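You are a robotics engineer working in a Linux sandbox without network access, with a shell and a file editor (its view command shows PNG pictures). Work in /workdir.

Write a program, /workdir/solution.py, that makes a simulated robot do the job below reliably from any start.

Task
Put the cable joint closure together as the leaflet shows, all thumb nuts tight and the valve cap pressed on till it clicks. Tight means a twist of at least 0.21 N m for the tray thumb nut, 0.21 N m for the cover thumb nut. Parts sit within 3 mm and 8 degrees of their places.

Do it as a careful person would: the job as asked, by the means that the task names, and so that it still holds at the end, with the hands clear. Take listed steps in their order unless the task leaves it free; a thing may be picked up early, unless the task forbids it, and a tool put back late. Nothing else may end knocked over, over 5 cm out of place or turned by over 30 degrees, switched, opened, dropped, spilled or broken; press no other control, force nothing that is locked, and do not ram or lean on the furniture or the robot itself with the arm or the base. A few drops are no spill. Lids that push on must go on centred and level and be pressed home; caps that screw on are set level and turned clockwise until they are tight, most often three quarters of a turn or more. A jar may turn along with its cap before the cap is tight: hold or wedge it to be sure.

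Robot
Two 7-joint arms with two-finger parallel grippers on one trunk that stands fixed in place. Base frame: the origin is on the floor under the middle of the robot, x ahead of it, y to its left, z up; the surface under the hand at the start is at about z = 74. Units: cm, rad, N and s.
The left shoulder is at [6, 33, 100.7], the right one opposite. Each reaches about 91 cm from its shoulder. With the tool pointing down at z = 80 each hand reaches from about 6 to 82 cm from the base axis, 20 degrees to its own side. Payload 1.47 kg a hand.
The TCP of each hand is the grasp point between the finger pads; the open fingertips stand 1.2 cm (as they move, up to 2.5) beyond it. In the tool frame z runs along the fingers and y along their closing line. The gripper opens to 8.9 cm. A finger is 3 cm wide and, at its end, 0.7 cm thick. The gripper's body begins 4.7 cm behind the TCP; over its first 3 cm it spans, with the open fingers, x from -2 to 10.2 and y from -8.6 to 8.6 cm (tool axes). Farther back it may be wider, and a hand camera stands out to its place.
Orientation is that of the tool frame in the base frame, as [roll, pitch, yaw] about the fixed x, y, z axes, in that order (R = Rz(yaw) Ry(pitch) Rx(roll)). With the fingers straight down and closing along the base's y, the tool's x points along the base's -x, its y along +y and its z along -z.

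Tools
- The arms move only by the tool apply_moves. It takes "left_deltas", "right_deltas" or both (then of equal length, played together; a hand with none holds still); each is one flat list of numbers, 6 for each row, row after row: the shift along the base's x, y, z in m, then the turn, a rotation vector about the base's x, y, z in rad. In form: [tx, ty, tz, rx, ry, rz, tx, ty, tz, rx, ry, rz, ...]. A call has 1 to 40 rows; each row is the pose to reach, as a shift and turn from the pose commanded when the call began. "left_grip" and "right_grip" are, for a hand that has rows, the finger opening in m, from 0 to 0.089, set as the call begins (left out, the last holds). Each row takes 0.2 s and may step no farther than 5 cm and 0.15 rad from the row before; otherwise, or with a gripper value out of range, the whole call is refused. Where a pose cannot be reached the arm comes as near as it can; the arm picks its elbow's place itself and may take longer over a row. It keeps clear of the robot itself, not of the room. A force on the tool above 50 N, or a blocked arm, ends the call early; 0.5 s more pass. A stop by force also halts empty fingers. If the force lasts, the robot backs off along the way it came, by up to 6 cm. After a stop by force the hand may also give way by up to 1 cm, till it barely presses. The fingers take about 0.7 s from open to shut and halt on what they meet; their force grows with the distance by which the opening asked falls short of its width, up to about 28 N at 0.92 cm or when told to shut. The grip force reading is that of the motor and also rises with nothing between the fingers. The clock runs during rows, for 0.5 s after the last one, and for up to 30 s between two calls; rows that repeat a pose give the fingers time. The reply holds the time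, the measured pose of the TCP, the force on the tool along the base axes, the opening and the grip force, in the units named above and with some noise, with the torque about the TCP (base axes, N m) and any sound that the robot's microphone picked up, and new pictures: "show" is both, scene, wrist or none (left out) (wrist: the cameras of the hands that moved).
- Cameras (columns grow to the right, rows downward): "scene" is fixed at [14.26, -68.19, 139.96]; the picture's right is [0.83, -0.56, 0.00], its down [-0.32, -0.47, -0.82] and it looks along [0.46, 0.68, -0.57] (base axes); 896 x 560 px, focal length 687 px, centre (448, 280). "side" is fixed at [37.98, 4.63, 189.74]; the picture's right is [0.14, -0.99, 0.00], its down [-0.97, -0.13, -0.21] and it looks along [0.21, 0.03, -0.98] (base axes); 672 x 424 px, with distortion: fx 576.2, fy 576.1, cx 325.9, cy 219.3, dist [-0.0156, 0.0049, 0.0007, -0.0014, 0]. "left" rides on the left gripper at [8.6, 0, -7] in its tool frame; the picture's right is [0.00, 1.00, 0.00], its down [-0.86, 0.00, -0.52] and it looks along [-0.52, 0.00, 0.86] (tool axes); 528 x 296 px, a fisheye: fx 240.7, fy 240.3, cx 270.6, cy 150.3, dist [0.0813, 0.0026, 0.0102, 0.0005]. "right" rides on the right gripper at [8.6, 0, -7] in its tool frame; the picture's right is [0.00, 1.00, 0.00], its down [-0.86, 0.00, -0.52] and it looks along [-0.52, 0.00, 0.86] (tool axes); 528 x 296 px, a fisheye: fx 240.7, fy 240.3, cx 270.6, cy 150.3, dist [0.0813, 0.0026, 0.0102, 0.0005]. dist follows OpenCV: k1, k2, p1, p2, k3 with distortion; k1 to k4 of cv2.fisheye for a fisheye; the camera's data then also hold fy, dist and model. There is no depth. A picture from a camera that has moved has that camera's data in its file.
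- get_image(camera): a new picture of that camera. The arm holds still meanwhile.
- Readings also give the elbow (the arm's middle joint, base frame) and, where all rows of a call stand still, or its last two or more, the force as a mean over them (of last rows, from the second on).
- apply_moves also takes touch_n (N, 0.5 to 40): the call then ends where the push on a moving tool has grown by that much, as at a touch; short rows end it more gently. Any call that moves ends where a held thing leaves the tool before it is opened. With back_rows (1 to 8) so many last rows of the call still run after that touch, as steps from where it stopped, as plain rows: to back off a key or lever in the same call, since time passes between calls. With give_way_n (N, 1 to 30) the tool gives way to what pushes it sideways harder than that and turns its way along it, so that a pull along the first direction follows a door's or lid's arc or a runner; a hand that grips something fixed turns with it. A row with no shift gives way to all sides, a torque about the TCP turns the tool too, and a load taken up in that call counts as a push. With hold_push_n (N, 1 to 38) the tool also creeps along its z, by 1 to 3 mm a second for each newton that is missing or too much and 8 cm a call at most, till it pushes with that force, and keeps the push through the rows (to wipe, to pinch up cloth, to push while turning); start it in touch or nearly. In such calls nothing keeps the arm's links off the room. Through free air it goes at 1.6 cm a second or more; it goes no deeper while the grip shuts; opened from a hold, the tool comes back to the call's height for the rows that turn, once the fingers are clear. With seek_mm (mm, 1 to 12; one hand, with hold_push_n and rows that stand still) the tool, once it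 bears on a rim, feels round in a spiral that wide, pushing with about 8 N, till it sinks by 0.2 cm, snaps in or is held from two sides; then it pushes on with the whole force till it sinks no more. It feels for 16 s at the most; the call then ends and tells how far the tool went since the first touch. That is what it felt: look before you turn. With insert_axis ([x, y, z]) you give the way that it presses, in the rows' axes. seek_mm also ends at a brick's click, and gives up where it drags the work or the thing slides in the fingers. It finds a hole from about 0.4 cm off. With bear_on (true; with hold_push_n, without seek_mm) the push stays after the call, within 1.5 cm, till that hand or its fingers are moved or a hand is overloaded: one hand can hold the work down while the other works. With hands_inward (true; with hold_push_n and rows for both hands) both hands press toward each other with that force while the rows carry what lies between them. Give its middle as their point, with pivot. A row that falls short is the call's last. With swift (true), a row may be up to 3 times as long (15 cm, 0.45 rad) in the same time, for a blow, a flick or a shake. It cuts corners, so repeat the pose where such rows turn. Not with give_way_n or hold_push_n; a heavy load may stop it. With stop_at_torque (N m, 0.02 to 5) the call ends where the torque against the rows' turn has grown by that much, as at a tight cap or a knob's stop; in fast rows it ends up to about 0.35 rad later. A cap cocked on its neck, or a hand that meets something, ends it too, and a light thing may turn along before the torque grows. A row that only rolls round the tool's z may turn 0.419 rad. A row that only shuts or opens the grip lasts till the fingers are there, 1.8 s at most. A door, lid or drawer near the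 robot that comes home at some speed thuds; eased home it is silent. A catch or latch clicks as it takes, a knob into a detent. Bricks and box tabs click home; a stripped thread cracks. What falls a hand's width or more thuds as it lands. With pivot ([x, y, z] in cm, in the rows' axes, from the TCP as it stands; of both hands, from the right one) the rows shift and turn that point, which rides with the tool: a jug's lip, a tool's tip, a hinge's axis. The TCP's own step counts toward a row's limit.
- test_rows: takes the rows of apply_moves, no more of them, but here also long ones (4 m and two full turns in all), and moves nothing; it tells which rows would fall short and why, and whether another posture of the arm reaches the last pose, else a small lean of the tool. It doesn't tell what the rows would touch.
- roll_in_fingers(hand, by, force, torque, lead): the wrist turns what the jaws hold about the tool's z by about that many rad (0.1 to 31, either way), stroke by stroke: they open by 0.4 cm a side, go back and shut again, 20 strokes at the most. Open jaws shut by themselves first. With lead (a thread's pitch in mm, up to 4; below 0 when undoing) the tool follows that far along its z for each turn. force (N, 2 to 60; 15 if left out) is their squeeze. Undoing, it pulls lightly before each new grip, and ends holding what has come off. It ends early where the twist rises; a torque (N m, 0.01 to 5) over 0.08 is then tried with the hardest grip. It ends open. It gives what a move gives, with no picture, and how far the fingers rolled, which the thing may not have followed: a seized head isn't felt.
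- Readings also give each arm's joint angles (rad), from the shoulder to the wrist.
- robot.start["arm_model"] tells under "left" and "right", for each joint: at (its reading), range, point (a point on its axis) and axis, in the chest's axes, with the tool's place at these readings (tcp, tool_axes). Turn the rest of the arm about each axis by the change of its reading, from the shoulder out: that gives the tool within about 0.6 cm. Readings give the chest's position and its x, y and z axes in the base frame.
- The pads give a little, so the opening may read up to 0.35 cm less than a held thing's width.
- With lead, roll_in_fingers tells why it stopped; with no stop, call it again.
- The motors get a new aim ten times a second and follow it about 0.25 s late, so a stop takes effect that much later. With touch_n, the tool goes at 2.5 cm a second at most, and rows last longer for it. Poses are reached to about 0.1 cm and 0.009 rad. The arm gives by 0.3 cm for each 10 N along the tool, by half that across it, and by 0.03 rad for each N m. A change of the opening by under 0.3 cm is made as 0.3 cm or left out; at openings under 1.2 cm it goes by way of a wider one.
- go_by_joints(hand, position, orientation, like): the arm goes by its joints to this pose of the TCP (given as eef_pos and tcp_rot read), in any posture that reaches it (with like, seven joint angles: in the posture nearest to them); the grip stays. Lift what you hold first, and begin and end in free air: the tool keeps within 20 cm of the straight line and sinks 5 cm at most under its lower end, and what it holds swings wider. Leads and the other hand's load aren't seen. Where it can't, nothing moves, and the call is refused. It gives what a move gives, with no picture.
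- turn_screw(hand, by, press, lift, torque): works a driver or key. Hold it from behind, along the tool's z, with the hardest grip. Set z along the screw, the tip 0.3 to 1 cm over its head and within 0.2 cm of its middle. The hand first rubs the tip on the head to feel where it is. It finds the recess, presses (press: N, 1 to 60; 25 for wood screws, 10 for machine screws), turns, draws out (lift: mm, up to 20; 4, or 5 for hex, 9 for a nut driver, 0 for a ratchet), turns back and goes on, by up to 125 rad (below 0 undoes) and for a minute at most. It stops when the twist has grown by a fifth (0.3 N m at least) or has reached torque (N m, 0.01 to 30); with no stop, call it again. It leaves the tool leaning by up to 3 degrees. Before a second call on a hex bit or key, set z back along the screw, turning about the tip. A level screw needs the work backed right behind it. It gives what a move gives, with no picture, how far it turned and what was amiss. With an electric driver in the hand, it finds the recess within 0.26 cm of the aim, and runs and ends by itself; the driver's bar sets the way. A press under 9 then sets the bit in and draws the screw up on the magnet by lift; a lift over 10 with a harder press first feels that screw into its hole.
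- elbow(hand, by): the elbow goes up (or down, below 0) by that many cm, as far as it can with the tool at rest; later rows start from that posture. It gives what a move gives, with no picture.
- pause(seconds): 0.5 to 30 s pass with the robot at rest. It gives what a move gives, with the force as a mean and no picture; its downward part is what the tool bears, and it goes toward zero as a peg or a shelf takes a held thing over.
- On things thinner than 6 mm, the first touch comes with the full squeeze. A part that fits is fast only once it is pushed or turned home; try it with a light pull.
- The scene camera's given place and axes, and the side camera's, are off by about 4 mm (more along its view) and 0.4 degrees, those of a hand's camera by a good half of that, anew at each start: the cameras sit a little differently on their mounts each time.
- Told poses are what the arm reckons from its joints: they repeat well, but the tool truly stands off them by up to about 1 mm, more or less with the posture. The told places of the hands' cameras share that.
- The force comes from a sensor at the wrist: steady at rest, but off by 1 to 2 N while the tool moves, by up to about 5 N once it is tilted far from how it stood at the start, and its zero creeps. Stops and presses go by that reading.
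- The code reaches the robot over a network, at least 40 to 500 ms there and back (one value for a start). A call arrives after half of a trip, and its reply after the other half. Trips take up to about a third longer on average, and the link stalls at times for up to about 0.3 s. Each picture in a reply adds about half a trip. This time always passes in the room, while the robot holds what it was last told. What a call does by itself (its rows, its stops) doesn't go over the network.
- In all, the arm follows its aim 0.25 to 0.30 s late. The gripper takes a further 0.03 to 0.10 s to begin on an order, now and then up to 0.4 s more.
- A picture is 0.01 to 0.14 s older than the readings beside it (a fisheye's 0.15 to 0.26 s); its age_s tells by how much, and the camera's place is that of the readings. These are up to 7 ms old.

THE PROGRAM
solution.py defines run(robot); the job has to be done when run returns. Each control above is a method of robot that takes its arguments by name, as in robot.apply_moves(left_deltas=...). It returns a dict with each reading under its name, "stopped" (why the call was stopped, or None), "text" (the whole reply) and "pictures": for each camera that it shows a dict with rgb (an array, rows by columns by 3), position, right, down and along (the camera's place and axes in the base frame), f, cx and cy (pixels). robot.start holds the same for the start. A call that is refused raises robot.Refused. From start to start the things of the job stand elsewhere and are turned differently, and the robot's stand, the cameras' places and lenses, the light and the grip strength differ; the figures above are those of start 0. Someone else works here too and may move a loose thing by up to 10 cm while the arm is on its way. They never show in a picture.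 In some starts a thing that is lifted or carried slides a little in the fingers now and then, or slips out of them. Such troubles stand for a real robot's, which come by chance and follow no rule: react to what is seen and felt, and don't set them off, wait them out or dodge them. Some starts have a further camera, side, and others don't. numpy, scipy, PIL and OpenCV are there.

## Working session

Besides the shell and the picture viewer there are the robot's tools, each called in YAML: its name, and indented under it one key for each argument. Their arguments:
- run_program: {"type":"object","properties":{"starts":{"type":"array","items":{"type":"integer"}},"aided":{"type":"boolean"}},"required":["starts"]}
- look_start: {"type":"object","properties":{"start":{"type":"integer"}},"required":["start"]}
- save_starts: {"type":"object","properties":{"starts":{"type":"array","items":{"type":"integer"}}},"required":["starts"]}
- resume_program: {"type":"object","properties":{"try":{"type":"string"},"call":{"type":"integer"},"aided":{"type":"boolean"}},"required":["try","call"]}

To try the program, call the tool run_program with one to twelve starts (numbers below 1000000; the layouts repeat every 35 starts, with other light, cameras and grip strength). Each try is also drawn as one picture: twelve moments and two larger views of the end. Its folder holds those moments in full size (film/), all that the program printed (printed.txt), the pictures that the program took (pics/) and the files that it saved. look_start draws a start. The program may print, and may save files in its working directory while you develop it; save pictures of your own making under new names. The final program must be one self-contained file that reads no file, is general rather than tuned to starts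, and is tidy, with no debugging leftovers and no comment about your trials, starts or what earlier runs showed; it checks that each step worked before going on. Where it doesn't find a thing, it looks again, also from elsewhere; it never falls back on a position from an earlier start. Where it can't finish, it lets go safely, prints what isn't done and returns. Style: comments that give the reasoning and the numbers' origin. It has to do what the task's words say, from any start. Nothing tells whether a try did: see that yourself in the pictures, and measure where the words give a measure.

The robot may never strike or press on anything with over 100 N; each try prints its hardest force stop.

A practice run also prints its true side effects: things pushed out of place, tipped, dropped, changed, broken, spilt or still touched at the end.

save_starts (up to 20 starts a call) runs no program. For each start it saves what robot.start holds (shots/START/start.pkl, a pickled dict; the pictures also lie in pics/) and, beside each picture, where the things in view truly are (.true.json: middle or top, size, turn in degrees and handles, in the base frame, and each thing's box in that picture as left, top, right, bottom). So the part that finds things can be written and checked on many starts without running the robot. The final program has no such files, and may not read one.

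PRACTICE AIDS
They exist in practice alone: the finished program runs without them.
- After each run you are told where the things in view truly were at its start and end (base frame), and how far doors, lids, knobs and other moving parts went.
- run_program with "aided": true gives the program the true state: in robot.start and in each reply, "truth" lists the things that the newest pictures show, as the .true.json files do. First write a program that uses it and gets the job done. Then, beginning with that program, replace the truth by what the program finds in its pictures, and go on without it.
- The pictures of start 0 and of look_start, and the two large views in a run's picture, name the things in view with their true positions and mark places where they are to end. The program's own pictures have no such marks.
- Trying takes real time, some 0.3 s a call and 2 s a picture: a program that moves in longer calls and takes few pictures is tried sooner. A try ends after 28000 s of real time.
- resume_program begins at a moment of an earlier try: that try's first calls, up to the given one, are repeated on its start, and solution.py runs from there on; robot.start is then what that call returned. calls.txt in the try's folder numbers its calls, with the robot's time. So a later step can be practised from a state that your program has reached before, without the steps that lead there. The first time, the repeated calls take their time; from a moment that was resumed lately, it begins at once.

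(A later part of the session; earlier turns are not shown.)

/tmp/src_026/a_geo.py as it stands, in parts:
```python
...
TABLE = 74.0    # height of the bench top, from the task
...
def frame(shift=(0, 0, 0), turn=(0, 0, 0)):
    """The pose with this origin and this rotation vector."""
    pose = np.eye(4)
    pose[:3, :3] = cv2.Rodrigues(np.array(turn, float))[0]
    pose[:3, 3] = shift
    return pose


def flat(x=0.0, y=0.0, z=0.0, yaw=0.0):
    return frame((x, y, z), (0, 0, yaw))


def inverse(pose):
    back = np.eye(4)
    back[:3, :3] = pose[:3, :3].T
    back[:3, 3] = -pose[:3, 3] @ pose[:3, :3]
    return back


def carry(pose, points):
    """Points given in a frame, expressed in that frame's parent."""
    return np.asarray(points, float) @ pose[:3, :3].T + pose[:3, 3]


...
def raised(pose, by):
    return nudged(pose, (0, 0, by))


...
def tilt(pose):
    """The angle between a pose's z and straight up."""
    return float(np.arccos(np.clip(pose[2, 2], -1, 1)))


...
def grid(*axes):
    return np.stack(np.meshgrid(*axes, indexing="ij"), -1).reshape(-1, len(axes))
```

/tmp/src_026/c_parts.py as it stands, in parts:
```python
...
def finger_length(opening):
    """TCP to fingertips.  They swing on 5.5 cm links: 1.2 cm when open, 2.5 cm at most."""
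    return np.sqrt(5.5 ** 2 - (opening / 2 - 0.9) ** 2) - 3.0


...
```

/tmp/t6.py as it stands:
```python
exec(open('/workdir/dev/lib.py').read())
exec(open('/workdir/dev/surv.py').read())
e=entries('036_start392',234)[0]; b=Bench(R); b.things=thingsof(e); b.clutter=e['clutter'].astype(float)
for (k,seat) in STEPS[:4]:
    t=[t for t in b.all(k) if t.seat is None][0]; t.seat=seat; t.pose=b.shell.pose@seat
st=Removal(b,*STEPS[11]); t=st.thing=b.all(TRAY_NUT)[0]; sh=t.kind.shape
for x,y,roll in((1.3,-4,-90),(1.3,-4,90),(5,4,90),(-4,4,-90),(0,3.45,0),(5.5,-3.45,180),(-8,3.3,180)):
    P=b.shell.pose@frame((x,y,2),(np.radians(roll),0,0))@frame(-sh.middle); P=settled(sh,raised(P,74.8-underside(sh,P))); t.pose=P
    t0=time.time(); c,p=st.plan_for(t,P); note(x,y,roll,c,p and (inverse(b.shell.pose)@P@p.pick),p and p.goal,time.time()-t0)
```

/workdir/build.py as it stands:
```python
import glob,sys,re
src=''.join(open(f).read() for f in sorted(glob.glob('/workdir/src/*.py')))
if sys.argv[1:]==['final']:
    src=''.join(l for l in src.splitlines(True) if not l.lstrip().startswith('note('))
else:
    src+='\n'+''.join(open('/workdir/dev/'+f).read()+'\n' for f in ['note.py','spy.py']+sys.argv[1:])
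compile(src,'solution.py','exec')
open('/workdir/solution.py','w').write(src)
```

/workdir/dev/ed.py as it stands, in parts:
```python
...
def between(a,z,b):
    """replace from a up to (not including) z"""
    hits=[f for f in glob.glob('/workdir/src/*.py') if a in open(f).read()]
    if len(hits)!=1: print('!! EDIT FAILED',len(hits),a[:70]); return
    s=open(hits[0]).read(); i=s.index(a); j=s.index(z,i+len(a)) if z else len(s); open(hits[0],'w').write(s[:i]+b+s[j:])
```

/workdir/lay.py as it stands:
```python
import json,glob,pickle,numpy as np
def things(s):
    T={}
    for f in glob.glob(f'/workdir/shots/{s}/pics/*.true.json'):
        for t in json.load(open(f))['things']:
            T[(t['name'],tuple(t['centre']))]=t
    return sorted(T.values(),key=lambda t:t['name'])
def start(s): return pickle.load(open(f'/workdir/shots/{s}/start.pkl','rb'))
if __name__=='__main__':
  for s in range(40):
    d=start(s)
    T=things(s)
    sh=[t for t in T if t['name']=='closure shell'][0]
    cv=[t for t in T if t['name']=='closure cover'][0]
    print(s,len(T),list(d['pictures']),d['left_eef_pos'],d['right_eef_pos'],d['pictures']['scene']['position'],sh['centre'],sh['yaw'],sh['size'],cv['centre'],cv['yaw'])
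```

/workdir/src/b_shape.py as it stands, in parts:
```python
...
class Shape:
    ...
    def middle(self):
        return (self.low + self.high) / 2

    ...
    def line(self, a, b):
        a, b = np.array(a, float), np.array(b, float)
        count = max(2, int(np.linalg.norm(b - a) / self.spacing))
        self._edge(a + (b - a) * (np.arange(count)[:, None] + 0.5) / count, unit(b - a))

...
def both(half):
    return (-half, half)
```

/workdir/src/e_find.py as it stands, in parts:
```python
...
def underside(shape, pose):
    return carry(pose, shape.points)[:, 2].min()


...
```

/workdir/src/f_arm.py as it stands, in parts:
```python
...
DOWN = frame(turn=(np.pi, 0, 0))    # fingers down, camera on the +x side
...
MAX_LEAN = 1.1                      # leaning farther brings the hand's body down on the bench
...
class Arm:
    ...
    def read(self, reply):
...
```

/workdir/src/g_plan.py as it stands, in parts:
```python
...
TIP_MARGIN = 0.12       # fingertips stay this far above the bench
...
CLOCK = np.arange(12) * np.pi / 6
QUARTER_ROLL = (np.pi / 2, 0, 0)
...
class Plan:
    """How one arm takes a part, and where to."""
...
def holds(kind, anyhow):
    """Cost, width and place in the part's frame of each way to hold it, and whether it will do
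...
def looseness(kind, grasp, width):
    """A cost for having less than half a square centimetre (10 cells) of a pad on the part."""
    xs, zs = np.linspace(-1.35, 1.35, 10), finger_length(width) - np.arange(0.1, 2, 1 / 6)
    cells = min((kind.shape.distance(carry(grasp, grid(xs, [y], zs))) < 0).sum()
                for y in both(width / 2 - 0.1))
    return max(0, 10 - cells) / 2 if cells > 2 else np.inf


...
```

```bash
cd /workdir && sed -n 1,400p src/h_job.py
```

```text
# ------------------------------------------------------------------------------------------------
# The bench: what lies where, and getting about over it
# ------------------------------------------------------------------------------------------------

AREA = ((26, -72), (100, 64))   # the part of the bench that the two arms cover
# Large and vivid things come first: once found, they rule out false finds in and on them.
WANTED = {SHELL: 1, COVER: 1, BLUE_TRAY: 1, ORANGE_TRAY: 2, GREEN_TRAY: 1, LID: 1, LINK: 1,
          LEAFLET: 1, CARTRIDGE: 1, RED_SEAL: 2, COVER_NUT: 5, CAP: 1, GREY_SEAL: 2}


class Bench:
    """Keeps track of the things, and moves the hands between them."""

    def __init__(self, robot):
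        self.robot, self.troubles = robot, (Setback, robot.Refused)
        self.arms = [Arm(robot, "left"), Arm(robot, "right")]
        self.things = []
        self.at_first = [], []              # the first views, and the parts as they lay in them
        # Searches take turns between two sets of places, so that a second one sees something new.
        self.lookouts = itertools.cycle([rectangle(both(12), both(8)),
                                         [(-13, 0), (0, -13), (13, 0), (0, 13)]])
        self.clutter = np.zeros((0, 3))     # points of the bench where nothing may be stood

    def all(self, kind):
        return [thing for thing in self.things if thing.kind is kind]

    @property
    def shell(self):
        return self.all(SHELL)[0]

    def park(self, arm):
        rest = flat(44, 50 * arm.side, TABLE + 24) @ DOWN
        if gap(arm.aim, rest) > 2:
            self.travel(arm, rest, arm.move)

    def route(self, arm, goal):
        """Waypoints up, across and down; across bends toward the shoulder to miss the leaflet."""
        ends = [arm.within_reach(raised(tool, max(0, CRUISE - tool[2, 3])))
                for tool in (arm.aim, goal)]
        points, leaflets = hand_points(WIDE_OPEN)[::3], solids(self.all(LEAFLET))
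        if arm.holding:
            shape, in_hand = arm.load
            points = np.vstack([points, carry(in_hand, shape.points)])

        def bent(back):
            bends = [nudged(end, (-back, 0, 0)) for end in ends if back and end[0, 3] > 58]
            return [ends[0], *bends, ends[1], goal]

        def cost(waypoints):
            # Swift rows cut corners, so a berth of 3 cm is worth a detour.
            return sum(0.02 + (3 - clearance(carry(row, points), leaflets)) ** 4
                       for row in arm.path(waypoints, 2, 0.15))

        return min(map(bent, (0, 8, 16)), key=cost)

    def travel(self, arm, goal, go, **options):
        """Take a hand to a pose in free air, by the arm's move or look."""
        goal = arm.within_reach(goal)
        if not arm.holding:
            arm.straighten()
        try:
            return go(*self.route(arm, goal), step=6, swift=True, **options)
        except FellShort:
            arm.unfold()
            return go(*self.route(arm, goal), **options)

    def look_from(self, arm, tool, **options):
        """A view from this tool pose, once the other arm is out of the way."""
        for other in self.arms:
            if other is not arm:
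                self.park(other)
        return self.travel(arm, tool, arm.look, **options)

    def look_down(self, arm, x, y, height):
        """A view from this place; leaning the tool by 0.45 rad points the camera nearly down."""
        tool = DOWN @ frame(turn=(0, 0.45, 0))
        tool[:3, 3] = (x, y, TABLE + height) - carry(tool, arm.camera.mount[:3, 3])
        view = self.look_from(arm, tool, opening=None if arm.holding else WIDE_OPEN)
        if arm.holding:
            shape, in_hand = arm.load
            view.foreground.append((shape, arm.pose @ in_hand))
        return view

    def look_around(self, pose):
        """Four views of the surroundings of a pose, far enough apart to see behind the shell."""
        x, y = np.clip(pose[:2, 3], (46, -50), (72, 50))
        return [self.look_down(self.nearest_arm(pose), x + dx, y + dy, 29)
                for dx, dy in next(self.lookouts)]

    def look_closely(self, thing, pose):
        """Views of a thing from three sides, as near as it and the things around it allow."""
        arm, shape, blockers = self.nearest_arm(pose), thing.kind.shape, solids(self.things, thing)
        above = np.r_[carry(pose, shape.middle)[:2], carry(pose, shape.points)[:, 2].max() + 3.5]
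        hand, views = hand_points(WIDE_OPEN), []
        for yaw in (-2.1, 0, 2.1):
            tools = (arm.within_reach(raised(flat(*above, arm.bearing(pose) + yaw) @ DOWN, height))
                     for height in np.arange(shape.radius - 1, 30))
            for tool in tools:
                if clearance(carry(tool, hand), blockers) > 1.5:
                    views.append(self.look_from(arm, tool, opening=WIDE_OPEN))
                    break
        return views

    def sweep(self, second=False):
        """Views of the whole bench; a second sweep is lower and looks from between the first's."""
        places = [(50, 41), (78, 41), (78, 13), (50, 13)]
        if second:
            places = [(42, 52), (64, 52), (82, 30), (64, 27), (74, 3), (56, 3), (38, 3), (40, 27)]
        return [self.look_down(arm, x, y * arm.side, 27 if second else 36)
                for arm in self.arms for x, y in places]

    def circle_shell(self):
        """Views that differ only by a turn of the wrist: they show the tool's true axis."""
        views = []
        for arm in self.arms[::-1]:
            tool = flat(*self.shell.pose[:2, 3], CRUISE + 3, arm.bearing(self.shell.pose)) @ DOWN
            while arm.slack(tool) < 1:
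                tool = tool @ flat(x=-0.5)
            views += [self.look_from(arm, tool @ flat(yaw=yaw)) for yaw in (-2.1, 0, 2.1)]
        return views

    def calibrate(self, views):
        """Find the shell and calibrate both cameras on it; returns the views, or None."""
        self.things = []
        if not self.gather(views, [SHELL], SEEN):
            return None
        shell, close = self.shell, self.circle_shell()
        score, pose = follow(SHELL.shape, shell.pose, close[-1:], [])
        note("still", score, pose)
        if score < SEEN:
            return None     # it was moved meanwhile
        for _ in range(2):
            for arm in self.arms:
                own = [view for view in views + close if view.camera is arm.camera]
                shell.pose = calibrate(arm.camera, SHELL.shape, shell.pose,
                                       best_views(own, SHELL.shape, shell.pose, 6))
                note("calib", arm.hand, shell.pose, arm.camera.mount[:3, 3], arm.camera.centre, arm.camera.focal)
            note("ends", [round(float(edge_match(SHELL.shape, p, close, [])), 3) for p in likenesses(SHELL, shell.pose)])
            # Only the cartridge ring and the earth pins tell its ends apart.
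            shell.pose = max(likenesses(SHELL, shell.pose),
                             key=lambda pose: edge_match(SHELL.shape, pose, close, []))
        shell.seat = np.eye(4)
        return views + close

    def gather(self, views, kinds, least):
        """Add those things of these kinds that are still missing; returns whether all are there."""
        for kind in kinds:
            missing, blockers = WANTED[kind] - len(self.all(kind)), solids(self.things)
            if missing:
                note("search", kind.name)
                found = search_bench(kind.shape, TABLE + kind.stand, views, blockers, AREA, missing)
                poses = distinct(kind.shape, found, blockers, least)
                self.things += [Thing(kind, pose) for pose in poses[:missing]]
        return all(len(self.all(kind)) == WANTED[kind] for kind in kinds)

    def survey(self):
        """Find every part, looking again from elsewhere if one does not show."""
        views = (self.calibrate([arm.view(self.robot.start) for arm in self.arms] + self.sweep())
                 or self.calibrate(self.sweep(second=True)) or self.calibrate(self.sweep()))
        if not views:
            raise Setback("the shell is nowhere to be seen")
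        if not self.gather(views, WANTED, SURE):
            again = self.sweep(second=True)
            views += again
            if not self.gather(again, WANTED, SURE):
                self.gather(views, WANTED, SEEN)
        for dull, vivid in DULLER.items():
            tones = {thing: vividness(vivid.shape, thing.pose, views, solids(self.things, thing))
                     for thing in self.all(vivid)}
            note("tones", np.array(list(tones.values()), float))
            if len(tones) == WANTED[vivid] or min(tones.values(), default=1) < VIVID:
                min(tones, key=tones.get).kind = dull
        self.at_first = views, solids(self.things)
        # All that is neither mat nor a part is clutter, and so is the rack under the lid.
        points = grid(*(np.arange(low - 4, high, 1.5) for low, high in zip(*AREA)), [TABLE])
        is_mat = colour_share(points, "mat", views, []) > 0.15
        self.clutter = points[~is_mat & (self.room(points, *self.all(LID)) > 1.5)]
        # The next workplace has a leaflet too: at the back, from 11 cm beyond the mat's right edge.
        edge = np.percentile(points[is_mat, 1], 1)
        self.things.append(Thing(LEAFLET, flat(66, edge - 11 - LEAFLET.shape.high[1], TABLE)))

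    def room(self, points, *but):
        """How far each point is from the nearest known thing."""
        return np.min([shape.box_distance(carry(inverse(pose), points))
                       for shape, pose in solids(self.things, *but)], axis=0)

    def free_spot(self, thing, seat, arm):
        """A place on the bare mat with room for the hand, in easy reach of the arms concerned."""
        points = grid(np.arange(30, 72, 1.5), np.arange(-50, 50, 1.5), [TABLE + 0.5])
        room = np.minimum(self.room(points, thing), cKDTree(self.clutter).query(points)[0] + 1)
        room -= np.hypot(*thing.kind.shape.high[:2])
        cost = np.maximum(0, 6 - room) ** 2
        cost += 0.02 * np.linalg.norm(points - thing.pose[:3, 3], axis=1)
        for user in (arm, self.nearest_arm(seat)):
            away = np.linalg.norm(points[:, :2] - user.shoulder[:2], axis=1)
            cost += 0.1 * np.maximum(0, abs(away - 51) - 11) ** 2
        return points[cost.argmin(), :2]

    def on_mat(self, pose):
        """Whether a plate would be clear of the clutter and of the bench's edges here."""
        return np.linalg.norm((self.clutter - pose[:3, 3])[:, :2], axis=1).min() > 3

    def from_shell(self, pose):
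        return SHELL.shape.box_distance(carry(inverse(self.shell.pose), pose[:3, 3]))

    def nearest_arm(self, pose):
        return min(self.arms, key=lambda arm: np.linalg.norm(arm.shoulder - pose[:3, 3]))

    def track(self, thing, views, freedom=ON_BENCH):
        """Bring a thing's pose up to date; returns whether it is still about where it was."""
        blockers = solids(self.things, thing)
        score, pose = follow(thing.kind.shape, thing.pose, views, blockers, freedom)
        note("track", thing.kind.name, score, pose, pose[:3, 3] - thing.pose[:3, 3])
        if score > SEEN:
            thing.pose = pose
        return score > SEEN

    def track_work(self, views):
        """Measure the shell, or the cover once that hides it; returns whether it had stayed put.

        After a real move, one view may show it at a wrong place along its length.  So it is then
        sought afresh, and also if no view is given.
        """
        work = [thing for thing in self.things if thing.seat is not None]
        base = next((thing for thing in work if thing.kind is COVER), self.shell)
        shape, last, loose = base.kind.shape, base.pose, solids(self.things, *work)
        score, pose = follow(shape, last, views, solids(self.things, base), NEAR_BENCH)
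        note("track", base.kind.name, score, pose, pose[:3, 3] - last[:3, 3])
        stayed = score > SEEN and abs(carry(pose - last, shape.points)).max() < 0.8
        if not stayed:
            views = self.look_around(last)
            found = search_bench(shape, last[2, 3], views, loose, surroundings(last))
            poses = distinct(shape, found, [], SEEN)
            if not poses:
                raise Setback("the shell is nowhere to be seen")
            pose = min(likenesses(base.kind, poses[0]), key=lambda pose: angle_between(pose, last))
        for thing in work:
            thing.pose = pose @ inverse(base.seat) @ thing.seat
        return stayed

    def find_again(self, thing):
        """Look for a thing that was moved or has fallen: at its last place, around it, all over."""
        last = landed(thing.kind.shape, thing.pose, solids(self.things, thing))
        if not (self.find_at(thing, last, [])
                or self.find_in(thing, self.look_around(last), surroundings(last))
                or self.find_in(thing, self.sweep(second=True), AREA)):
            raise Astray("it is nowhere to be seen")

    def find_in(self, thing, views, area):
        return any(self.find_at(thing, rough, views)
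                   for rough in self.sightings(thing, views, area)[:4])

    def find_at(self, thing, rough, views):
        """Look closely at what may be a thing; returns whether it was."""
        kind, shape, blockers = thing.kind, thing.kind.shape, solids(self.things, thing)
        close = best_views(self.look_closely(thing, rough) + views, shape, rough)
        score, pose = fit_fallen(shape, carry(rough, shape.heart), close, blockers, [rough])
        note("close", score, pose)
        if not distinct(shape, [(score, pose)], alike(shape, blockers), SURE):
            return False
        # In the shell it is too dark to tell tones apart, but there only the fallen part can lie.
        ruled_out = DULLER.values() if vividness(shape, pose, close, blockers) < VIVID else DULLER
        if kind in ruled_out and self.from_shell(pose) > 0:
            return False
        # The lid is a plain plate: whichever face is up is its top.
        thing.pose = rolled(shape, pose, 2 * (kind is LID and pose[2, 2] < 0))
        note("found again", kind.name, thing.pose)
        return True

    def sightings(self, thing, views, area):
        """Rough poses of what may be a thing, the likeliest first."""
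        shape, blockers = thing.kind.shape, solids(self.things, thing)
        first_views, parts = self.at_first

        def is_new(spot):
            """Whether this is not something else of the same colour, that lay here all along."""
            points = spot + grid(*[np.linspace(-0.3, 0.3, 4) * shape.radius] * 2, [0])
            then, now = (colour_share(points, shape.colour, *seen).mean()
                         for seen in ((first_views, parts), (views, blockers)))
            return then < 0.6 * now or clearance(spot[None], alike(shape, parts)) < 1.5

        spots = likely_spots(shape, views, blockers, area, TABLE + np.arange(0.8, 12, 0.8))
        found = [fit_fallen(shape, spot, views, blockers)
                 for spot in itertools.islice(filter(is_new, spots), 6)]
        upright = search_bench(shape, TABLE + thing.kind.stand, views, blockers, area)
        # As a last resort it may have stood there all along, and have been overlooked.
        found += [fit for fit in upright if area is AREA or is_new(carry(fit[1], shape.heart))]
        return distinct(shape, found, alike(shape, blockers), 0.35)


def alike(shape, blockers):
    """Those of the (shape, pose) pairs that could be taken for this shape."""
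    return [other for other in blockers if other[0].colour == shape.colour]


def surroundings(pose):
    """The area in which a thing ends up that is moved by 10 cm, or falls and bounces."""
    return np.clip(pose[:2, 3] + [(-21, -21), (21, 21)], *AREA)


# ------------------------------------------------------------------------------------------------
# Fitting one part
# ------------------------------------------------------------------------------------------------

PITCH = 0.1     # the studs are M6


class Step:
    """Takes one part to its seat, and deals with what goes wrong on the way."""

    def __init__(self, bench, kind, seat):
        self.bench, self.kind, self.seat = bench, kind, seat
        self.thing = self.plan = None
        self.lost = False   # whether the part has to be looked for
        self.failed = []    # tool poses at which taking the part did not work
        self.tare = 0.0     # what the wrist's sensor read before the part was taken
        self.sounds = ""    # the replies to all presses since it was put on its seat
        self.fast = False   # whether it was left pressed or screwed home, as far as could be felt

    @property
    def arm(self):
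        return self.plan.arm

    @property
    def holding(self):
        return self.plan is not None and self.arm.holding

    @property
    def target(self):
        return self.bench.shell.pose @ self.seat

    @property
    def held(self):
        """Where the part is while it is in the fingers."""
        return self.arm.pose @ inverse(self.plan.grasp)

    @property
    def height(self):
        """How far the held part is above its seat."""
        return self.held[2, 3] - self.target[2, 3]

    def run(self):
        loose = [thing for thing in self.bench.all(self.kind) if thing.seat is None]
        if not loose:
            raise Setback("no %s is to be seen" % self.kind.name)
        self.thing = min(loose, key=lambda thing: self.plan_for(thing, thing.pose)[0])
        self.persevere()
        self.thing.seat, self.thing.pose = self.seat, self.target

    def persevere(self):
        """Make attempts until one succeeds; else leave the part on the bench and give up."""
        patience, failure = 14, Setback
        while patience > 0:
            patience -= 1
            try:
                if self.attempt():
                    return
            except self.bench.troubles as trouble:
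                print("%s: %s" % (self.kind.name, trouble))
                note("SETBACK", self.kind.name, trouble)
                if isinstance(trouble, Slipped):
                    self.arm.load, self.lost, self.thing.pose = None, True, self.held
                if isinstance(trouble, (Bumped, Astray)):
                    patience -= 4   # three knocks, or three searches in vain, are enough
                failure = Astray if isinstance(trouble, Astray) else Setback
        for let_go in (self.put_aside, self.release):
            if self.holding:
                with suppress(*self.bench.troubles):
                    let_go()
        raise failure("the %s would not go to its place" % self.kind.name)

    def attempt(self):
        """One pick and one place; returns whether the part is now fitted."""
        if self.holding:
            self.put_aside()
        if self.lost:
            self.look_again()
            # That was a look from three sides, which outweighs the single one after letting go.
            if self.fast and self.in_place(self.thing.pose, 0.25):
                return True
        self.fast, plan = False, self.plan_for(self.thing, self.thing.pose)[1]
        if self.kind.shape.is_plate and self.hemmed_in(plan) and self.shove():
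            return False
        self.approach(plan)
        self.take()
        if not self.plan.fits:
            # What is turned over may topple as it is let go, so it gets a good look afterwards.
            self.lost = tilt(self.thing.pose) > 0.3
            self.put_down()
            return False
        if not self.started():
            self.insert()
        felt = self.tighten() if self.kind.twist else self.press()
        # A loose part that is held a little askew lands with one end, and drops home once let go.
        self.fast = felt or not (self.kind.twist or self.kind.push == PUSH_FIT)
        if self.looks_seated(self.release()) and felt:
            return True
        self.lost |= self.fast
        raise Setback("it does not seem to be home")
```

```bash
cd /workdir && sed -n 401,770p src/h_job.py
```

```text
    def look_again(self):
        """Find the part afresh; and first the shell, if the hand may have pushed that along."""
        if self.failed and self.bench.from_shell(self.failed[-1]) < 5 and self.kind is not COVER:
            with suppress(Setback):
                self.bench.track_work([])
        self.bench.find_again(self.thing)

    def tries(self, tool):
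        """How often it has already been tried in vain with the tool about so."""
        return sum(gap(tool, other) < 1.5 and angle_between(tool, other) < 0.4
                   for other in self.failed)

    def best_of(self, options, thing, pose):
        options = [(cost + 3 * self.tries(pose @ plan.pick), plan) for cost, plan in options]
        return cheapest(options, pose, solids(self.bench.things, thing))

    def plan_for(self, thing, pose):
        """Cost and plan of the best next move with a thing that lies so."""
        options = fitting_options(self.bench.arms, self.kind, pose, self.target)
        direct = self.best_of(options, thing, pose)
        return direct if direct[0] < 5 else min(direct, self.plan_aside(thing, pose), key=first)

    def plan_aside(self, thing, pose):
        """Cost and plan of the best move to a free spot; the detour itself costs 2."""
        bench, seat, options = self.bench, self.target, []
        for arm in bench.arms:
            spot, blockers = bench.free_spot(thing, seat, arm), solids(bench.things, thing)
            options += staging_options(arm, bench.arms, self.kind, pose, seat, spot, blockers)
        cost, plan = self.best_of(options, thing, pose)
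        return cost + 2, plan

    def hemmed_in(self, plan):
        """Whether even the best grasp has the hand touch something else, or has failed before."""
        if plan is None:
            return True
        tool, hand = self.thing.pose @ plan.pick, hand_points(plan.width + 2 * plan.air)
        blockers = solids(self.bench.things, self.thing)
        return self.tries(tool) > 1 or hindrance(carry(tool, hand), tool[:3, 2], blockers, 0) > 0

    def shove(self):
        """Push a plate to where it can be taken more easily; returns whether there was a way."""
        bench, thing, shape = self.bench, self.thing, self.kind.shape
        blockers, options = solids(bench.things, thing), []
        for shift, after in shoves(shape, thing.pose, blockers):
            ways = [way for way in shoving_options(bench.arms, shape, thing.pose, shift, blockers)
                    if np.isfinite(way[0])]
            if ways and bench.on_mat(after):
                onward = self.plan_for(thing, after)[0]
                options += [(cost + onward + 3 * self.tries(start), arm, start, shift, after)
                            for cost, arm, start in ways if np.isfinite(onward)]
        if not options:
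            return False
        _, arm, start, shift, after = min(options, key=first)
        note("SHOVE", _, arm.hand, start, shift, after)
        self.lost = True
        self.failed.append(start)
        bench.look_from(arm, raised(start, 8), opening=0)
        if arm.feel(start) < 0.4:
            if arm.feel(nudged(start, shift)) < 1.5:
                thing.pose = after
            arm.move(nudged(arm.aim, -ROOMY * unit(shift)))
        arm.move(arm.within_reach(raised(arm.aim, 8)), step=2.5)
        return True

    def approach(self, plan):
        """Come up to the part, measuring it from 10 cm and again from just above it."""
        bench, thing = self.bench, self.thing
        just_found, self.lost = self.lost, True
        if plan is None:
            raise Astray("no hand can get at it")
        self.plan, tool = plan, thing.pose @ plan.pick
        note("PLAN", self.kind.name, 0.0, plan.arm.hand, plan.fits, plan.air, thing.pose, thing.pose @ plan.grasp, plan.goal @ plan.grasp, plan.width, plan.goal)
        if self.kind is COVER and plan.fits:
            self.hover_until_work_seen()    # once it is held, the cover hides the shell
        self.failed.append(tool)            # until the part is in the fingers
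        far = bench.look_from(self.arm, tool @ flat(z=-10), opening=plan.width + 2 * plan.air)
        # A part in a corner may hardly show from here; then the search's measure has to do.
        if bench.track(thing, [far]) or just_found:
            near = self.arm.look(thing.pose @ plan.pick @ flat(z=-3.2), step=2.5, touch_n=6)
            seen = bench.track(thing, [near]) and bench.track(thing, [far, near], NEAR_BENCH)
            if seen or just_found:
                self.lost = False
                return
        raise Setback("it is not where it was")

    def take(self):
        """Bring the fingers round the part and close them."""
        arm, plan, tool = self.arm, self.plan, self.thing.pose @ self.plan.pick
        self.tare = arm.force[2]
        arm.move(tool @ flat(z=-2.7), tool, step=0.5, touch_n=4)
        # The pads give by up to 0.35 cm.  Merely to be stood elsewhere, it may be held less well.
        leeway = 0.3 if plan.fits else 0.6
        if np.linalg.norm(arm.pose[:3, 3] - tool[:3, 3]) < leeway:
            arm.grip(0)
            note("gripped", arm.opening - plan.width, arm.pose[:3, 3] - tool[:3, 3])
            if -0.1 - leeway < arm.opening - plan.width < leeway and arm.opening > SHUT:
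                # Closing centres the part between the fingers; along the other axes it stays put.
                plan.grasp = plan.grasp @ frame(carry(inverse(tool), arm.pose[:3, 3]) * (1, 0, 1))
                arm.load = self.kind.shape, inverse(plan.grasp)
                self.failed.pop()
                return
            arm.grip(max(plan.width, arm.opening) + 2 * plan.air)
        self.lost = True
        arm.move(arm.within_reach(tool @ flat(z=-8)))
        raise Setback("the fingers did not close on it")

    def started(self):
        """Whether the held part is in its slot, or on its pins, posts or stud.

        To get this low beside them instead, it would have to be a centimetre or more off.
        """
        return gap(self.held, self.target) < 0.9 and self.height < self.kind.lead - 0.2

    def way_out(self):
        """The least shift that brings the held part out from under the shell's flange."""
        points = carry(self.held, self.kind.shape.points)
        blockers = solids(self.bench.things, self.thing)
        return min(level_shifts(4, 4), key=lambda shift: (
            hindrance(points + shift, (0, 0, -1), blockers, 0.3) > 1, np.linalg.norm(shift)))

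    def lift(self):
        """Lift the part, unless it brings more along: the cover weighs 4 N, the rest under 1 N."""
        arm, start = self.arm, self.arm.aim
        at_work = self.bench.from_shell(self.held) < 2
        if at_work and underside(self.kind.shape, self.held) < TABLE + 0.4:
            start = nudged(start, self.way_out())
        for height in (1.2, 4) if at_work else (4,):
            arm.move(arm.within_reach(raised(start, height)), step=1.5)
            note("load", self.tare - arm.force[2])
            if self.tare - arm.force[2] > (7 if self.kind is COVER else 3):
                arm.move(start, step=1)
                self.looks_seated(self.release())
                raise Setback("it is stuck")

    def hover(self):
        """Go to above the part's goal and look."""
        if self.holding and self.arm.pose[2, 3] < CRUISE - 1:
            self.lift()
        tool = self.plan.goal @ self.plan.grasp
        if self.plan.fits and self.kind.shape.radius > 5:
            # A tray hides the middle of the shell; from 2 cm farther on, two studs show beside it.
            tool[:2, 3] = self.plan.goal[:2, 3] + 2 * tool[:2, 0]
        return self.bench.look_from(self.arm, raised(tool, max(3, CRUISE - tool[2, 3])))

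    def follow_work(self, *views):
        """Bring the shell's pose and the goal up to date; returns False if it had to be sought."""
        if self.kind is COVER and gap(self.thing.pose, self.target) < 8:
            return True     # the cover hides it
        relative = inverse(self.bench.shell.pose) @ self.plan.goal
        stayed = self.bench.track_work(views)
        self.plan.goal = self.bench.shell.pose @ relative
        return stayed

    def hover_until_work_seen(self):
        """Measure the work, and the part if it is held, from above its seat; returns the view."""
        for _ in range(3):
            view = self.hover()
            if self.holding and not self.measure_grasp(view):
                raise Setback("it has slid in the fingers")
            if self.follow_work(view):
                return view
        raise Setback("the shell is not where it was")

    def measure_grasp(self, view):
        """Correct the grasp from a view of the held part; returns whether it has stayed put."""
        arm, shape, held = self.arm, self.kind.shape, self.held
        if arm.opening < SHUT:
            raise Slipped
        if abs(arm.opening - self.plan.width) > 0.6:    # it has swung round
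            self.plan.width, self.lost = arm.opening, True
            return False
        # It can slide along the tool's x and z, and turn about its y.  From where the camera
        # is these look much alike, so the fit with all three is used only for a plain slide.
        level, free = (refine(shape, held, [view], [], freedom, (12, 8, 5, 3, 2), arm.pose[:3, :3])
                       for freedom in np.array([(0.2, 0, 0, 0, 0, 0), (0.2, 0.03, 0.2, 0, 0.1, 0)]))
        note("inhand", self.kind.name, ((level - held)[:3, 3] @ arm.pose[:3, :3])[0], (free - held)[:3, 3] @ arm.pose[:3, :3], (turn_between(held, free) @ arm.pose[:3, :3])[1], *[edge_match(shape, p, [view], []) for p in (held, level, free)])
        gain = edge_match(shape, free, [view], []) - edge_match(shape, level, [view], [])
        turned = angle_between(held, free) > 0.14
        steady = gap(level, held) < 0.3 and gain < (0.05 if turned else 0.25)
        self.thing.pose = nudged(held, 0.6 * (level - held)[:3, 3]) if steady else free
        self.plan.grasp = inverse(self.thing.pose) @ arm.pose
        return steady

    def put_aside(self):
        """Stand the held part on a free spot, to take it afresh."""
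        bench, plan, blockers = self.bench, self.plan, solids(self.bench.things, self.thing)
        if not plan.fits:
            bench.clutter = np.vstack([bench.clutter, plan.goal[:3, 3]])    # that spot was no good
        spot = bench.free_spot(self.thing, self.target, self.arm)
        goals = [stood_at(spot, yaw, plan.goal, self.kind, plan)[0] for yaw in CLOCK]
        plan.fits = False
        plan.goal = min(goals, key=lambda goal: self.arm.strain(goal @ plan.grasp)
                        + crowding(goal @ plan.grasp, plan.width + 2 * SNUG, blockers))
        self.put_down()

    def put_down(self):
        self.measure_grasp(self.hover())
        goal, tool = self.plan.goal, self.plan.goal @ self.plan.grasp
        # One that has swung round in the fingers may hang lower than is known.
        if self.arm.feel(raised(tool, -0.5)) > 1.5 and not self.lost:
            raise Setback("something lies where it was to be stood")
        self.release()
        self.thing.pose = raised(goal, TABLE - underside(self.kind.shape, goal))

    def release(self):
        """Open a little, draw the fingers out and look back at the part."""
        arm, self.thing.pose = self.arm, self.held
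        arm.grip(self.plan.width + 2 * (SCANT if self.kind is LINK else SNUG))
        arm.load = None
        return arm.look(arm.within_reach(arm.aim @ flat(z=-7)), step=2.5)

    def insert(self):
        """Lower the part toward its seat, feeling round for the way in if it lands on a rim."""
        arm, kind, self.sounds = self.arm, self.kind, ""
        for again in (False, True):
            if again:
                self.lift()
                self.follow_work()
            view, goal = self.hover_until_work_seen(), self.plan.goal
            if kind is COVER_NUT:
                # The cover has a millimetre of play on the studs, so the stud itself is the mark.
                goal = refine(STUD, goal, [view], solids([self.thing]),
                              np.array([0.1, 0.1, 0, 0, 0, 0]), (3, 2, 1.5))
                note("stud", goal[:3, 3] - self.plan.goal[:3, 3], edge_match(STUD, goal, [view], solids([self.thing])))
            tool = goal @ self.plan.grasp
            arm.move(raised(tool, kind.lead + 1.2), raised(tool, kind.lead + 0.8), step=2.5)
            arm.feel(raised(tool, -0.3))
            note("touch", kind.name, arm.pose[:3, 3] - tool[:3, 3])
            # A chamfer needs only a steady push.  The search comes last, for if the part
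            # is in after all, it drags the shell about.
            for search in ({}, {"seek_mm": 3}):
                if not self.started():
                    arm.push(min(kind.push, 10), **search)
                    note("seek" if search else "push", kind.name, arm.pose[:3, 3] - tool[:3, 3])
            if self.started():
                return
        raise Setback("it did not go in")

    def press(self):
        """Push the part home; returns whether it got there, and the cap with a click."""
        arm, push = self.arm, self.kind.push
        for _ in range(6):
            before = self.height
            self.sounds += arm.push(push)["text"]
            note("pressed", self.kind.name, (self.held - self.target)[:3, 3], arm.force)
            # The hand gets well below the seat only if a weak grip slides down the part.
            if before - self.height < 0.1 or self.height < (0.2 if arm.force[2] > 0.75 * push
                                                            else -0.4):
                break
        if self.kind is CAP:
            return "snap" in self.sounds or "click" in self.sounds
        return self.height < 0.3

    def tighten(self):
        """Run the nut down and twist it tight; returns whether the wrist felt enough twist."""
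        arm, width = self.arm, self.plan.width
        arm.screw(arm.wound + WRIST_RANGE, step=0.3, hold_push_n=4)     # a push catches the thread
        place, lowest = arm.pose[:3, 3].copy(), arm.pose[2, 3] - self.height

        def wind_back(to):
            place[2] = max(place[2], lowest)
            arm.screw(min(arm.wound - to, -0.5), place - arm.aim[:3, 3], opening=width + 1.0)

        # It takes six turns, or seven strokes.  Half the grip is enough, and lets the nut run true.
        for _ in range(14):
            wind_back(WRIST_RANGE)
            stroke = arm.wound + WRIST_RANGE
            place[2] -= PITCH * stroke / (2 * np.pi)
            if arm.screw(stroke, (0, 0, -PITCH * stroke / (2 * np.pi)), opening=width - 0.45,
                         anchored=True, stop_at_torque=0.1)["stopped"]:
                wind_back(1.0)
                if self.twist_tight():
                    return True
            if arm.opening < width - 0.3:
                raise Slipped
        return False

    def twist_tight(self):
        """Turn in small steps with the hardest grip, reading the twist at rest after each.

        It grows by about 0.4 N m a radian and a reading scatters by 0.04 N m, so two readings have
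        to be a third above what is asked.  A weak grip slips round the nut before that; then three
        readings that are a tenth above have to do.
        """
        arm, asked = self.arm, self.kind.twist
        zero, tare, twists = arm.torque[2], arm.force[2], [0, 0]
        for _ in range(30):
            arm.screw(0.07, opening=0, anchored=True)
            twists.append(arm.torque[2] - zero)
            # Its own weight keeps the shell from turning along, so the hand must not bear that.
            if sorted(twists)[-2] > 1.33 * asked or tare - arm.force[2] > 2:
                break
        note("twist", np.array(twists[2:]))
        twists.sort()
        return twists[-2] > 1.33 * asked or twists[-3] > 1.1 * asked

    def looks_seated(self, view):
        """Whether the picture shows the part within the task's 3 mm and 8 degrees of its seat."""
        self.lost = True
        if not self.follow_work(view):
            view = self.bench.look_from(self.arm, self.plan.goal @ self.plan.grasp @ flat(z=-7))
            if not self.follow_work(view):
                return False
        goal, blockers = self.plan.goal, solids(self.bench.things, self.thing)
        # One view tells little about depth, but in its seat the part is free only in height.
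        in_seat, as_left = (best_fit(self.kind.shape, [guess], [view], blockers,
                                     np.array([0.05, 0.05, 0.5, 0.01, 0.01, 0.02]))
                            for guess in (goal, self.thing.pose))
        fit = as_left if as_left[0] > in_seat[0] + 0.1 else in_seat
        score, pose = in_step(self.kind.shape, fit, [view], blockers)
        note("seated", self.kind.name, score, carry(inverse(self.bench.shell.pose), pose[:3, 3]) - self.seat[:3, 3], turn_between(goal, pose))
        if score > SEEN:
            self.lost, self.thing.pose = False, pose
        return score > SEEN and self.in_place(pose, 0.3)

    def in_place(self, pose, tolerance):
        goal = self.target
        turn = tilt(pose) if self.kind.shape.is_round else min(
            angle_between(goal, alias) for alias in likenesses(self.kind, pose))
        return np.linalg.norm((pose - goal)[:3, 3]) < tolerance and turn < np.radians(8)


class Removal(Step):
    """Takes a part back out of the shell and leaves it on the mat."""

    plan_for = Step.plan_aside

    def run(self):
        self.thing = self.bench.all(self.kind)[0]
        self.lost, self.thing.seat = self.thing.seat is None, None
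        self.persevere()

    def attempt(self):
        super().attempt()
        return self.bench.from_shell(self.thing.pose) > 1


def steps_left(bench):
    return [(kind, seat) for kind, seat in STEPS
            if not any(thing.seat is seat for thing in bench.things)]


def assemble(bench, may_undo=True):
    """Take the leaflet's steps in their order."""
    for kind, seat in steps_left(bench):
        try:
            Step(bench, kind, seat).run()
        except Astray:
            over_shell = gap(bench.all(kind)[0].pose, bench.shell.pose) < SHELL.shape.radius
            if not (kind is TRAY_NUT and over_shell and may_undo):
                raise
            # The nut fits between the trays and the wall, where it can be neither seen nor taken.
            plates = [step for step in STEPS if step[0].shape.is_plate]
            for step in [*reversed(plates), (kind, seat)]:
                Removal(bench, *step).run()
            assemble(bench, may_undo=False)
            return


def run(robot):
    bench = Bench(robot)
    try:
        bench.survey()
        assemble(bench)
    except bench.troubles as trouble:
        print("Stopped: %s." % trouble)
        print("Not fitted: %s." % ", ".join(kind.name for kind, _ in steps_left(bench)))
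    for arm in bench.arms:
        with suppress(*bench.troubles):
            bench.park(arm)
```

```bash
cd /workdir && cp -r src /tmp/src_036b && python3 - <<'E'
exec(open('/workdir/dev/ed.py').read())
between('def holds(kind, anyhow):','def looseness(','''def holds(kind):
    """Cost, width and place in the part's frame of each way to hold it, and whether it will do
    for fitting.  The fingers close along the place's y."""
    shape, usual = kind.shape, kind.grips[0][1]
    # A tray that lies far off is taken by its near end.
    for offset in (0, *both(2.5), *both(5)) if shape.is_plate else (0,):
        cost = 0.02 * offset ** 2
        for yaw, width in [(yaw, usual) for yaw in CLOCK / 2] if shape.is_round else kind.grips:
            place = flat(z=kind.tip + kind.bite, yaw=yaw) @ flat(offset)
            yield cost + 0.5 * (width != usual), width, place, width == usual
        # By top and underside.  A tray then stands on edge; against a wall, only that edge is free.
        for y in both(2.1) + both(2.7) if shape.is_plate else (0,):
            place = frame((offset, y, shape.middle[2]), QUARTER_ROLL)
            yield cost + (3 if abs(y) > 2.5 else 1), shape.high[2], place, False


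def grasps(kind, pose, anyhow=False):
    """Costs and plans, as yet without arm or goal, of the ways to take a part that lies so.

    The hand may lean about the fingers' closing line.  If any grasp will do, it may also lean
    along that line, as far as both fingers still meet the part; and a small part in a corner may
    be taken with the fingers' edges.
    """
    floor = max(TABLE + TIP_MARGIN, underside(kind.shape, pose) + min(kind.tip, TIP_MARGIN))
    skews = (0, -1, 1) if anyhow and not kind.shape.is_round else (0,)
    edges = (0, -1, 1) if anyhow and not kind.shape.is_plate else (0,)
    for (cost, width, place, usual), flip, lean, skew, edge in itertools.product(
            holds(kind), (0, np.pi), np.arange(-12, 12) * np.pi / 12, skews, edges):
        fits = usual and abs(lean) < (0.01 if kind.twist else 0.3) and not skew
        square = place @ flat(yaw=flip) @ frame(turn=(0, lean, 0)) @ DOWN
        askew = square @ frame(turn=(skew * min(0.4, 1.2 * kind.bite / width), 0, 0))
        tool = pose @ askew
        if tilt(tool) < np.pi - MAX_LEAN or not (fits or anyhow):
            continue
        # A leaning finger reaches lowest with one corner, so that corner is brought to the part.
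        tool = tool @ frame((tool[2, 0] + edge, 0, kind.bite - finger_length(width)))
        corners = grid(both(1.5), both(width / 2 + 1), [finger_length(width)])
        rise = max(0, floor - carry(tool, corners)[:, 2].min())
        pick = inverse(pose) @ raised(tool, rise)
        if fits:
            pick = raised(pick, max(0, kind.tip - carry(pick, corners)[:, 2].min()))
        grasp = square @ inverse(askew) @ pick
        cost += 4 * abs(skew) + abs(edge) + looseness(kind, grasp, width)
        yield cost, Plan(pick, grasp, width, fits)


''')
E
grep -n "def both" -A3 src/a_geo.py; python3 build.py && time python3 /tmp/t6.py
```

```text
# 1.300 -4 -90 11.033 <1.30,-2.75,4.05 y90.0 t179.9> <67.50,-32.00,75.34 y95.9 t90.0> 1.338
# 1.300 -4 90 11.728 <1.30,-3.25,4.05 y90.0 t179.9> <67.50,-32.00,75.34 y-115.6 t90.0> 1.744
# 5 4 90 12.634 <5.00,2.55,3.79 y90.0 t165.0> <67.50,-32.00,75.34 y-117.0 t90.0> 1.920
# -4 4 -90 13.092 <-4.00,3.25,4.05 y-90.0 t179.9> <37.50,2.50,75.34 y56.9 t90.0> 2.071
# 0 3.450 0 5.434 <-0.03,2.45,3.76 y88.1 t180.0> <67.50,-32.00,74.00 y-60.0 t0.0> 7.087
# 5.500 -3.450 180 24.495 <5.53,-2.45,3.43 y88.1 t180.0> <67.50,-32.00,75.60 y180.0 t180.0> 7.628
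# -8 3.300 180 34.456 <-8.00,3.30,3.44 y-91.9 t180.0> <37.50,2.50,75.60 y150.0 t180.0> 8.481
real	0m30.691s
user	0m30.794s
sys	0m0.072s
```

```bash
cd /workdir && python3 build.py && (OMP_NUM_THREADS=1 M=0 timeout 560 python3 mock.py 009_start111 | grep -v '^#' | tail -5) & cd /workdir && sleep 2 && cat plan.py | head -50; wait
```

```text
# planner dry run on the surveyed layouts
exec(open('/workdir/dev/lib.py').read())
import lay
class R:
    start=lay.start(0)
    class Refused(Exception): pass
def bench_of(d):
    S=pickle.load(open(d+'/survey.pkl','rb')); b=Bench(R); b.things=thingsof(S); b.clutter=S['clutter']
    b.all(LEAFLET)[0].pose=pickle.load(open(d+'/leaf.pkl','rb'))
    if not b.all(TRAY_NUT): b.all(COVER_NUT)[0].kind=TRAY_NUT
    E=[-41.5,-56.5,-56.5,-46,-46,-41.5,-46,-61,-41.5,-46,-61,-61,-56.5,-52,-52,-41.5,-56.5,-41.5,-56.5,-46,-52,-61,-61,-52,-56.5,-52,-56.5,-61,-56.5,-61,-52,-46,-50.5,-46,-61]
    b.things.append(Thing(LEAFLET,flat(66,E[int(d[-3:])%35]-32.15,TABLE)))
    return b
DIRS=sorted(glob.glob('/workdir/runs/01[234]_start*'))
if __name__=='__main__':
  for d in DIRS[int(sys.argv[1])::2]:
    b=bench_of(d); t0=time.time(); out=[]
    for k,seat in STEPS:
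        st=Step(b,k,seat); loose=[t for t in b.all(k) if t.seat is None]
        (c,p),t=min(((st.plan_for(t,t.pose),t) for t in loose),key=lambda x:x[0][0])
        st.thing=t
        if k.shape.is_plate and st.hemmed_in(p): out.append('**HEMMED '+k.name)
        if p is None: out.append(k.name+':NONE')
        elif not p.fits or c>3.6:
            room=clearance(carry(t.pose@p.pick,hand_points(p.width+2*p.air)),solids(b.things,t))
            out.append('%s:%.1f%s%d%s(r%.1f)'%(k.name[:7],c,'F' if p.fits else 'S',round(180-np.degrees(tilt(t.pose@p.pick))),'' if np.allclose(p.pick,p.grasp) else 'skew',room))
            if not p.fits:
                t.pose=raised(p.goal,TABLE-underside(k.shape,p.goal)); c,p=st.plan_for(t,t.pose)
                if p is None or not p.fits: out.append('**AGAIN**')
        t.pose=st.target
        if k.shape.radius>5 and k is not COVER:
            c,p=st.plan_for(t,t.pose)
            if st.hemmed_in(p): out.append('**HEMMED-IN-SEAT '+k.name)
            if p is None or not p.fits or (p.air!=SNUG and k is not LID): out.append('regrip %s %.1f %s'%(k.name,c,p and (p.fits,p.air)))
        t.seat=seat
    print('%02d'%(int(d[-3:])%35),'%.0fs'%(time.time()-t0),*out,flush=True)
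off: [] unused []
```

```bash
cd /workdir && (OMP_NUM_THREADS=1 python3 plan.py 0 | grep -v '^#' > /tmp/p0.txt 2>&1 &  OMP_NUM_THREADS=1 python3 plan.py 1 | grep -v '^#' > /tmp/p1.txt 2>&1; wait); sort /tmp/p0.txt /tmp/p1.txt | cut -c1-200
```

```text
00 18s tray th:4.2S15(r0.6) cover t:3.1S15(r3.0)
01 15s
02 14s
03 15s blankin:8.1S27skew(r1.3)
04 24s brown t:4.9F15(r0.1) tray th:3.5S15(r1.2) cover t:3.2S15(r1.7)
05 21s cartrid:4.4S30(r3.0) tray th:4.2S30(r3.0) cover t:2.9S0(r3.0)
06 14s
07 23s cover t:3.3S15(r1.4)
08 18s cover t:4.3S30(r1.6)
09 17s cover t:2.9S0(r3.0)
10 14s
11 19s cover t:4.5S30(r2.1)
12 17s blankin:7.6S23skew(r1.9) cover t:2.5S0(r1.2)
13 15s tray th:3.2S15(r3.0)
14 20s blankin:4.8S30(r1.9) cartrid:6.1S45(r3.0)
15 20s cover t:3.2S15(r1.0)
16 15s
17 13s
18 21s cover t:3.6S15(r0.8)
19 14s
20 13s
21 15s earth l:3.7S15(r2.1)
22 17s cover t:3.3S15(r1.4)
23 11s
24 19s earth l:4.1S15(r2.4) cover t:3.2S15(r1.9)
25 17s earth l:5.2S30(r3.0)
26 16s cable s:4.9S30(r1.7) tray th:3.2S15(r1.3)
27 14s
28 14s
29 19s cover t:3.1S15(r1.3)
30 14s
31 17s cover t:2.9S0(r3.0)
32 13s
33 14s
34 20s blankin:5.4S30(r1.4) cover t:3.2S15(r1.3)
```

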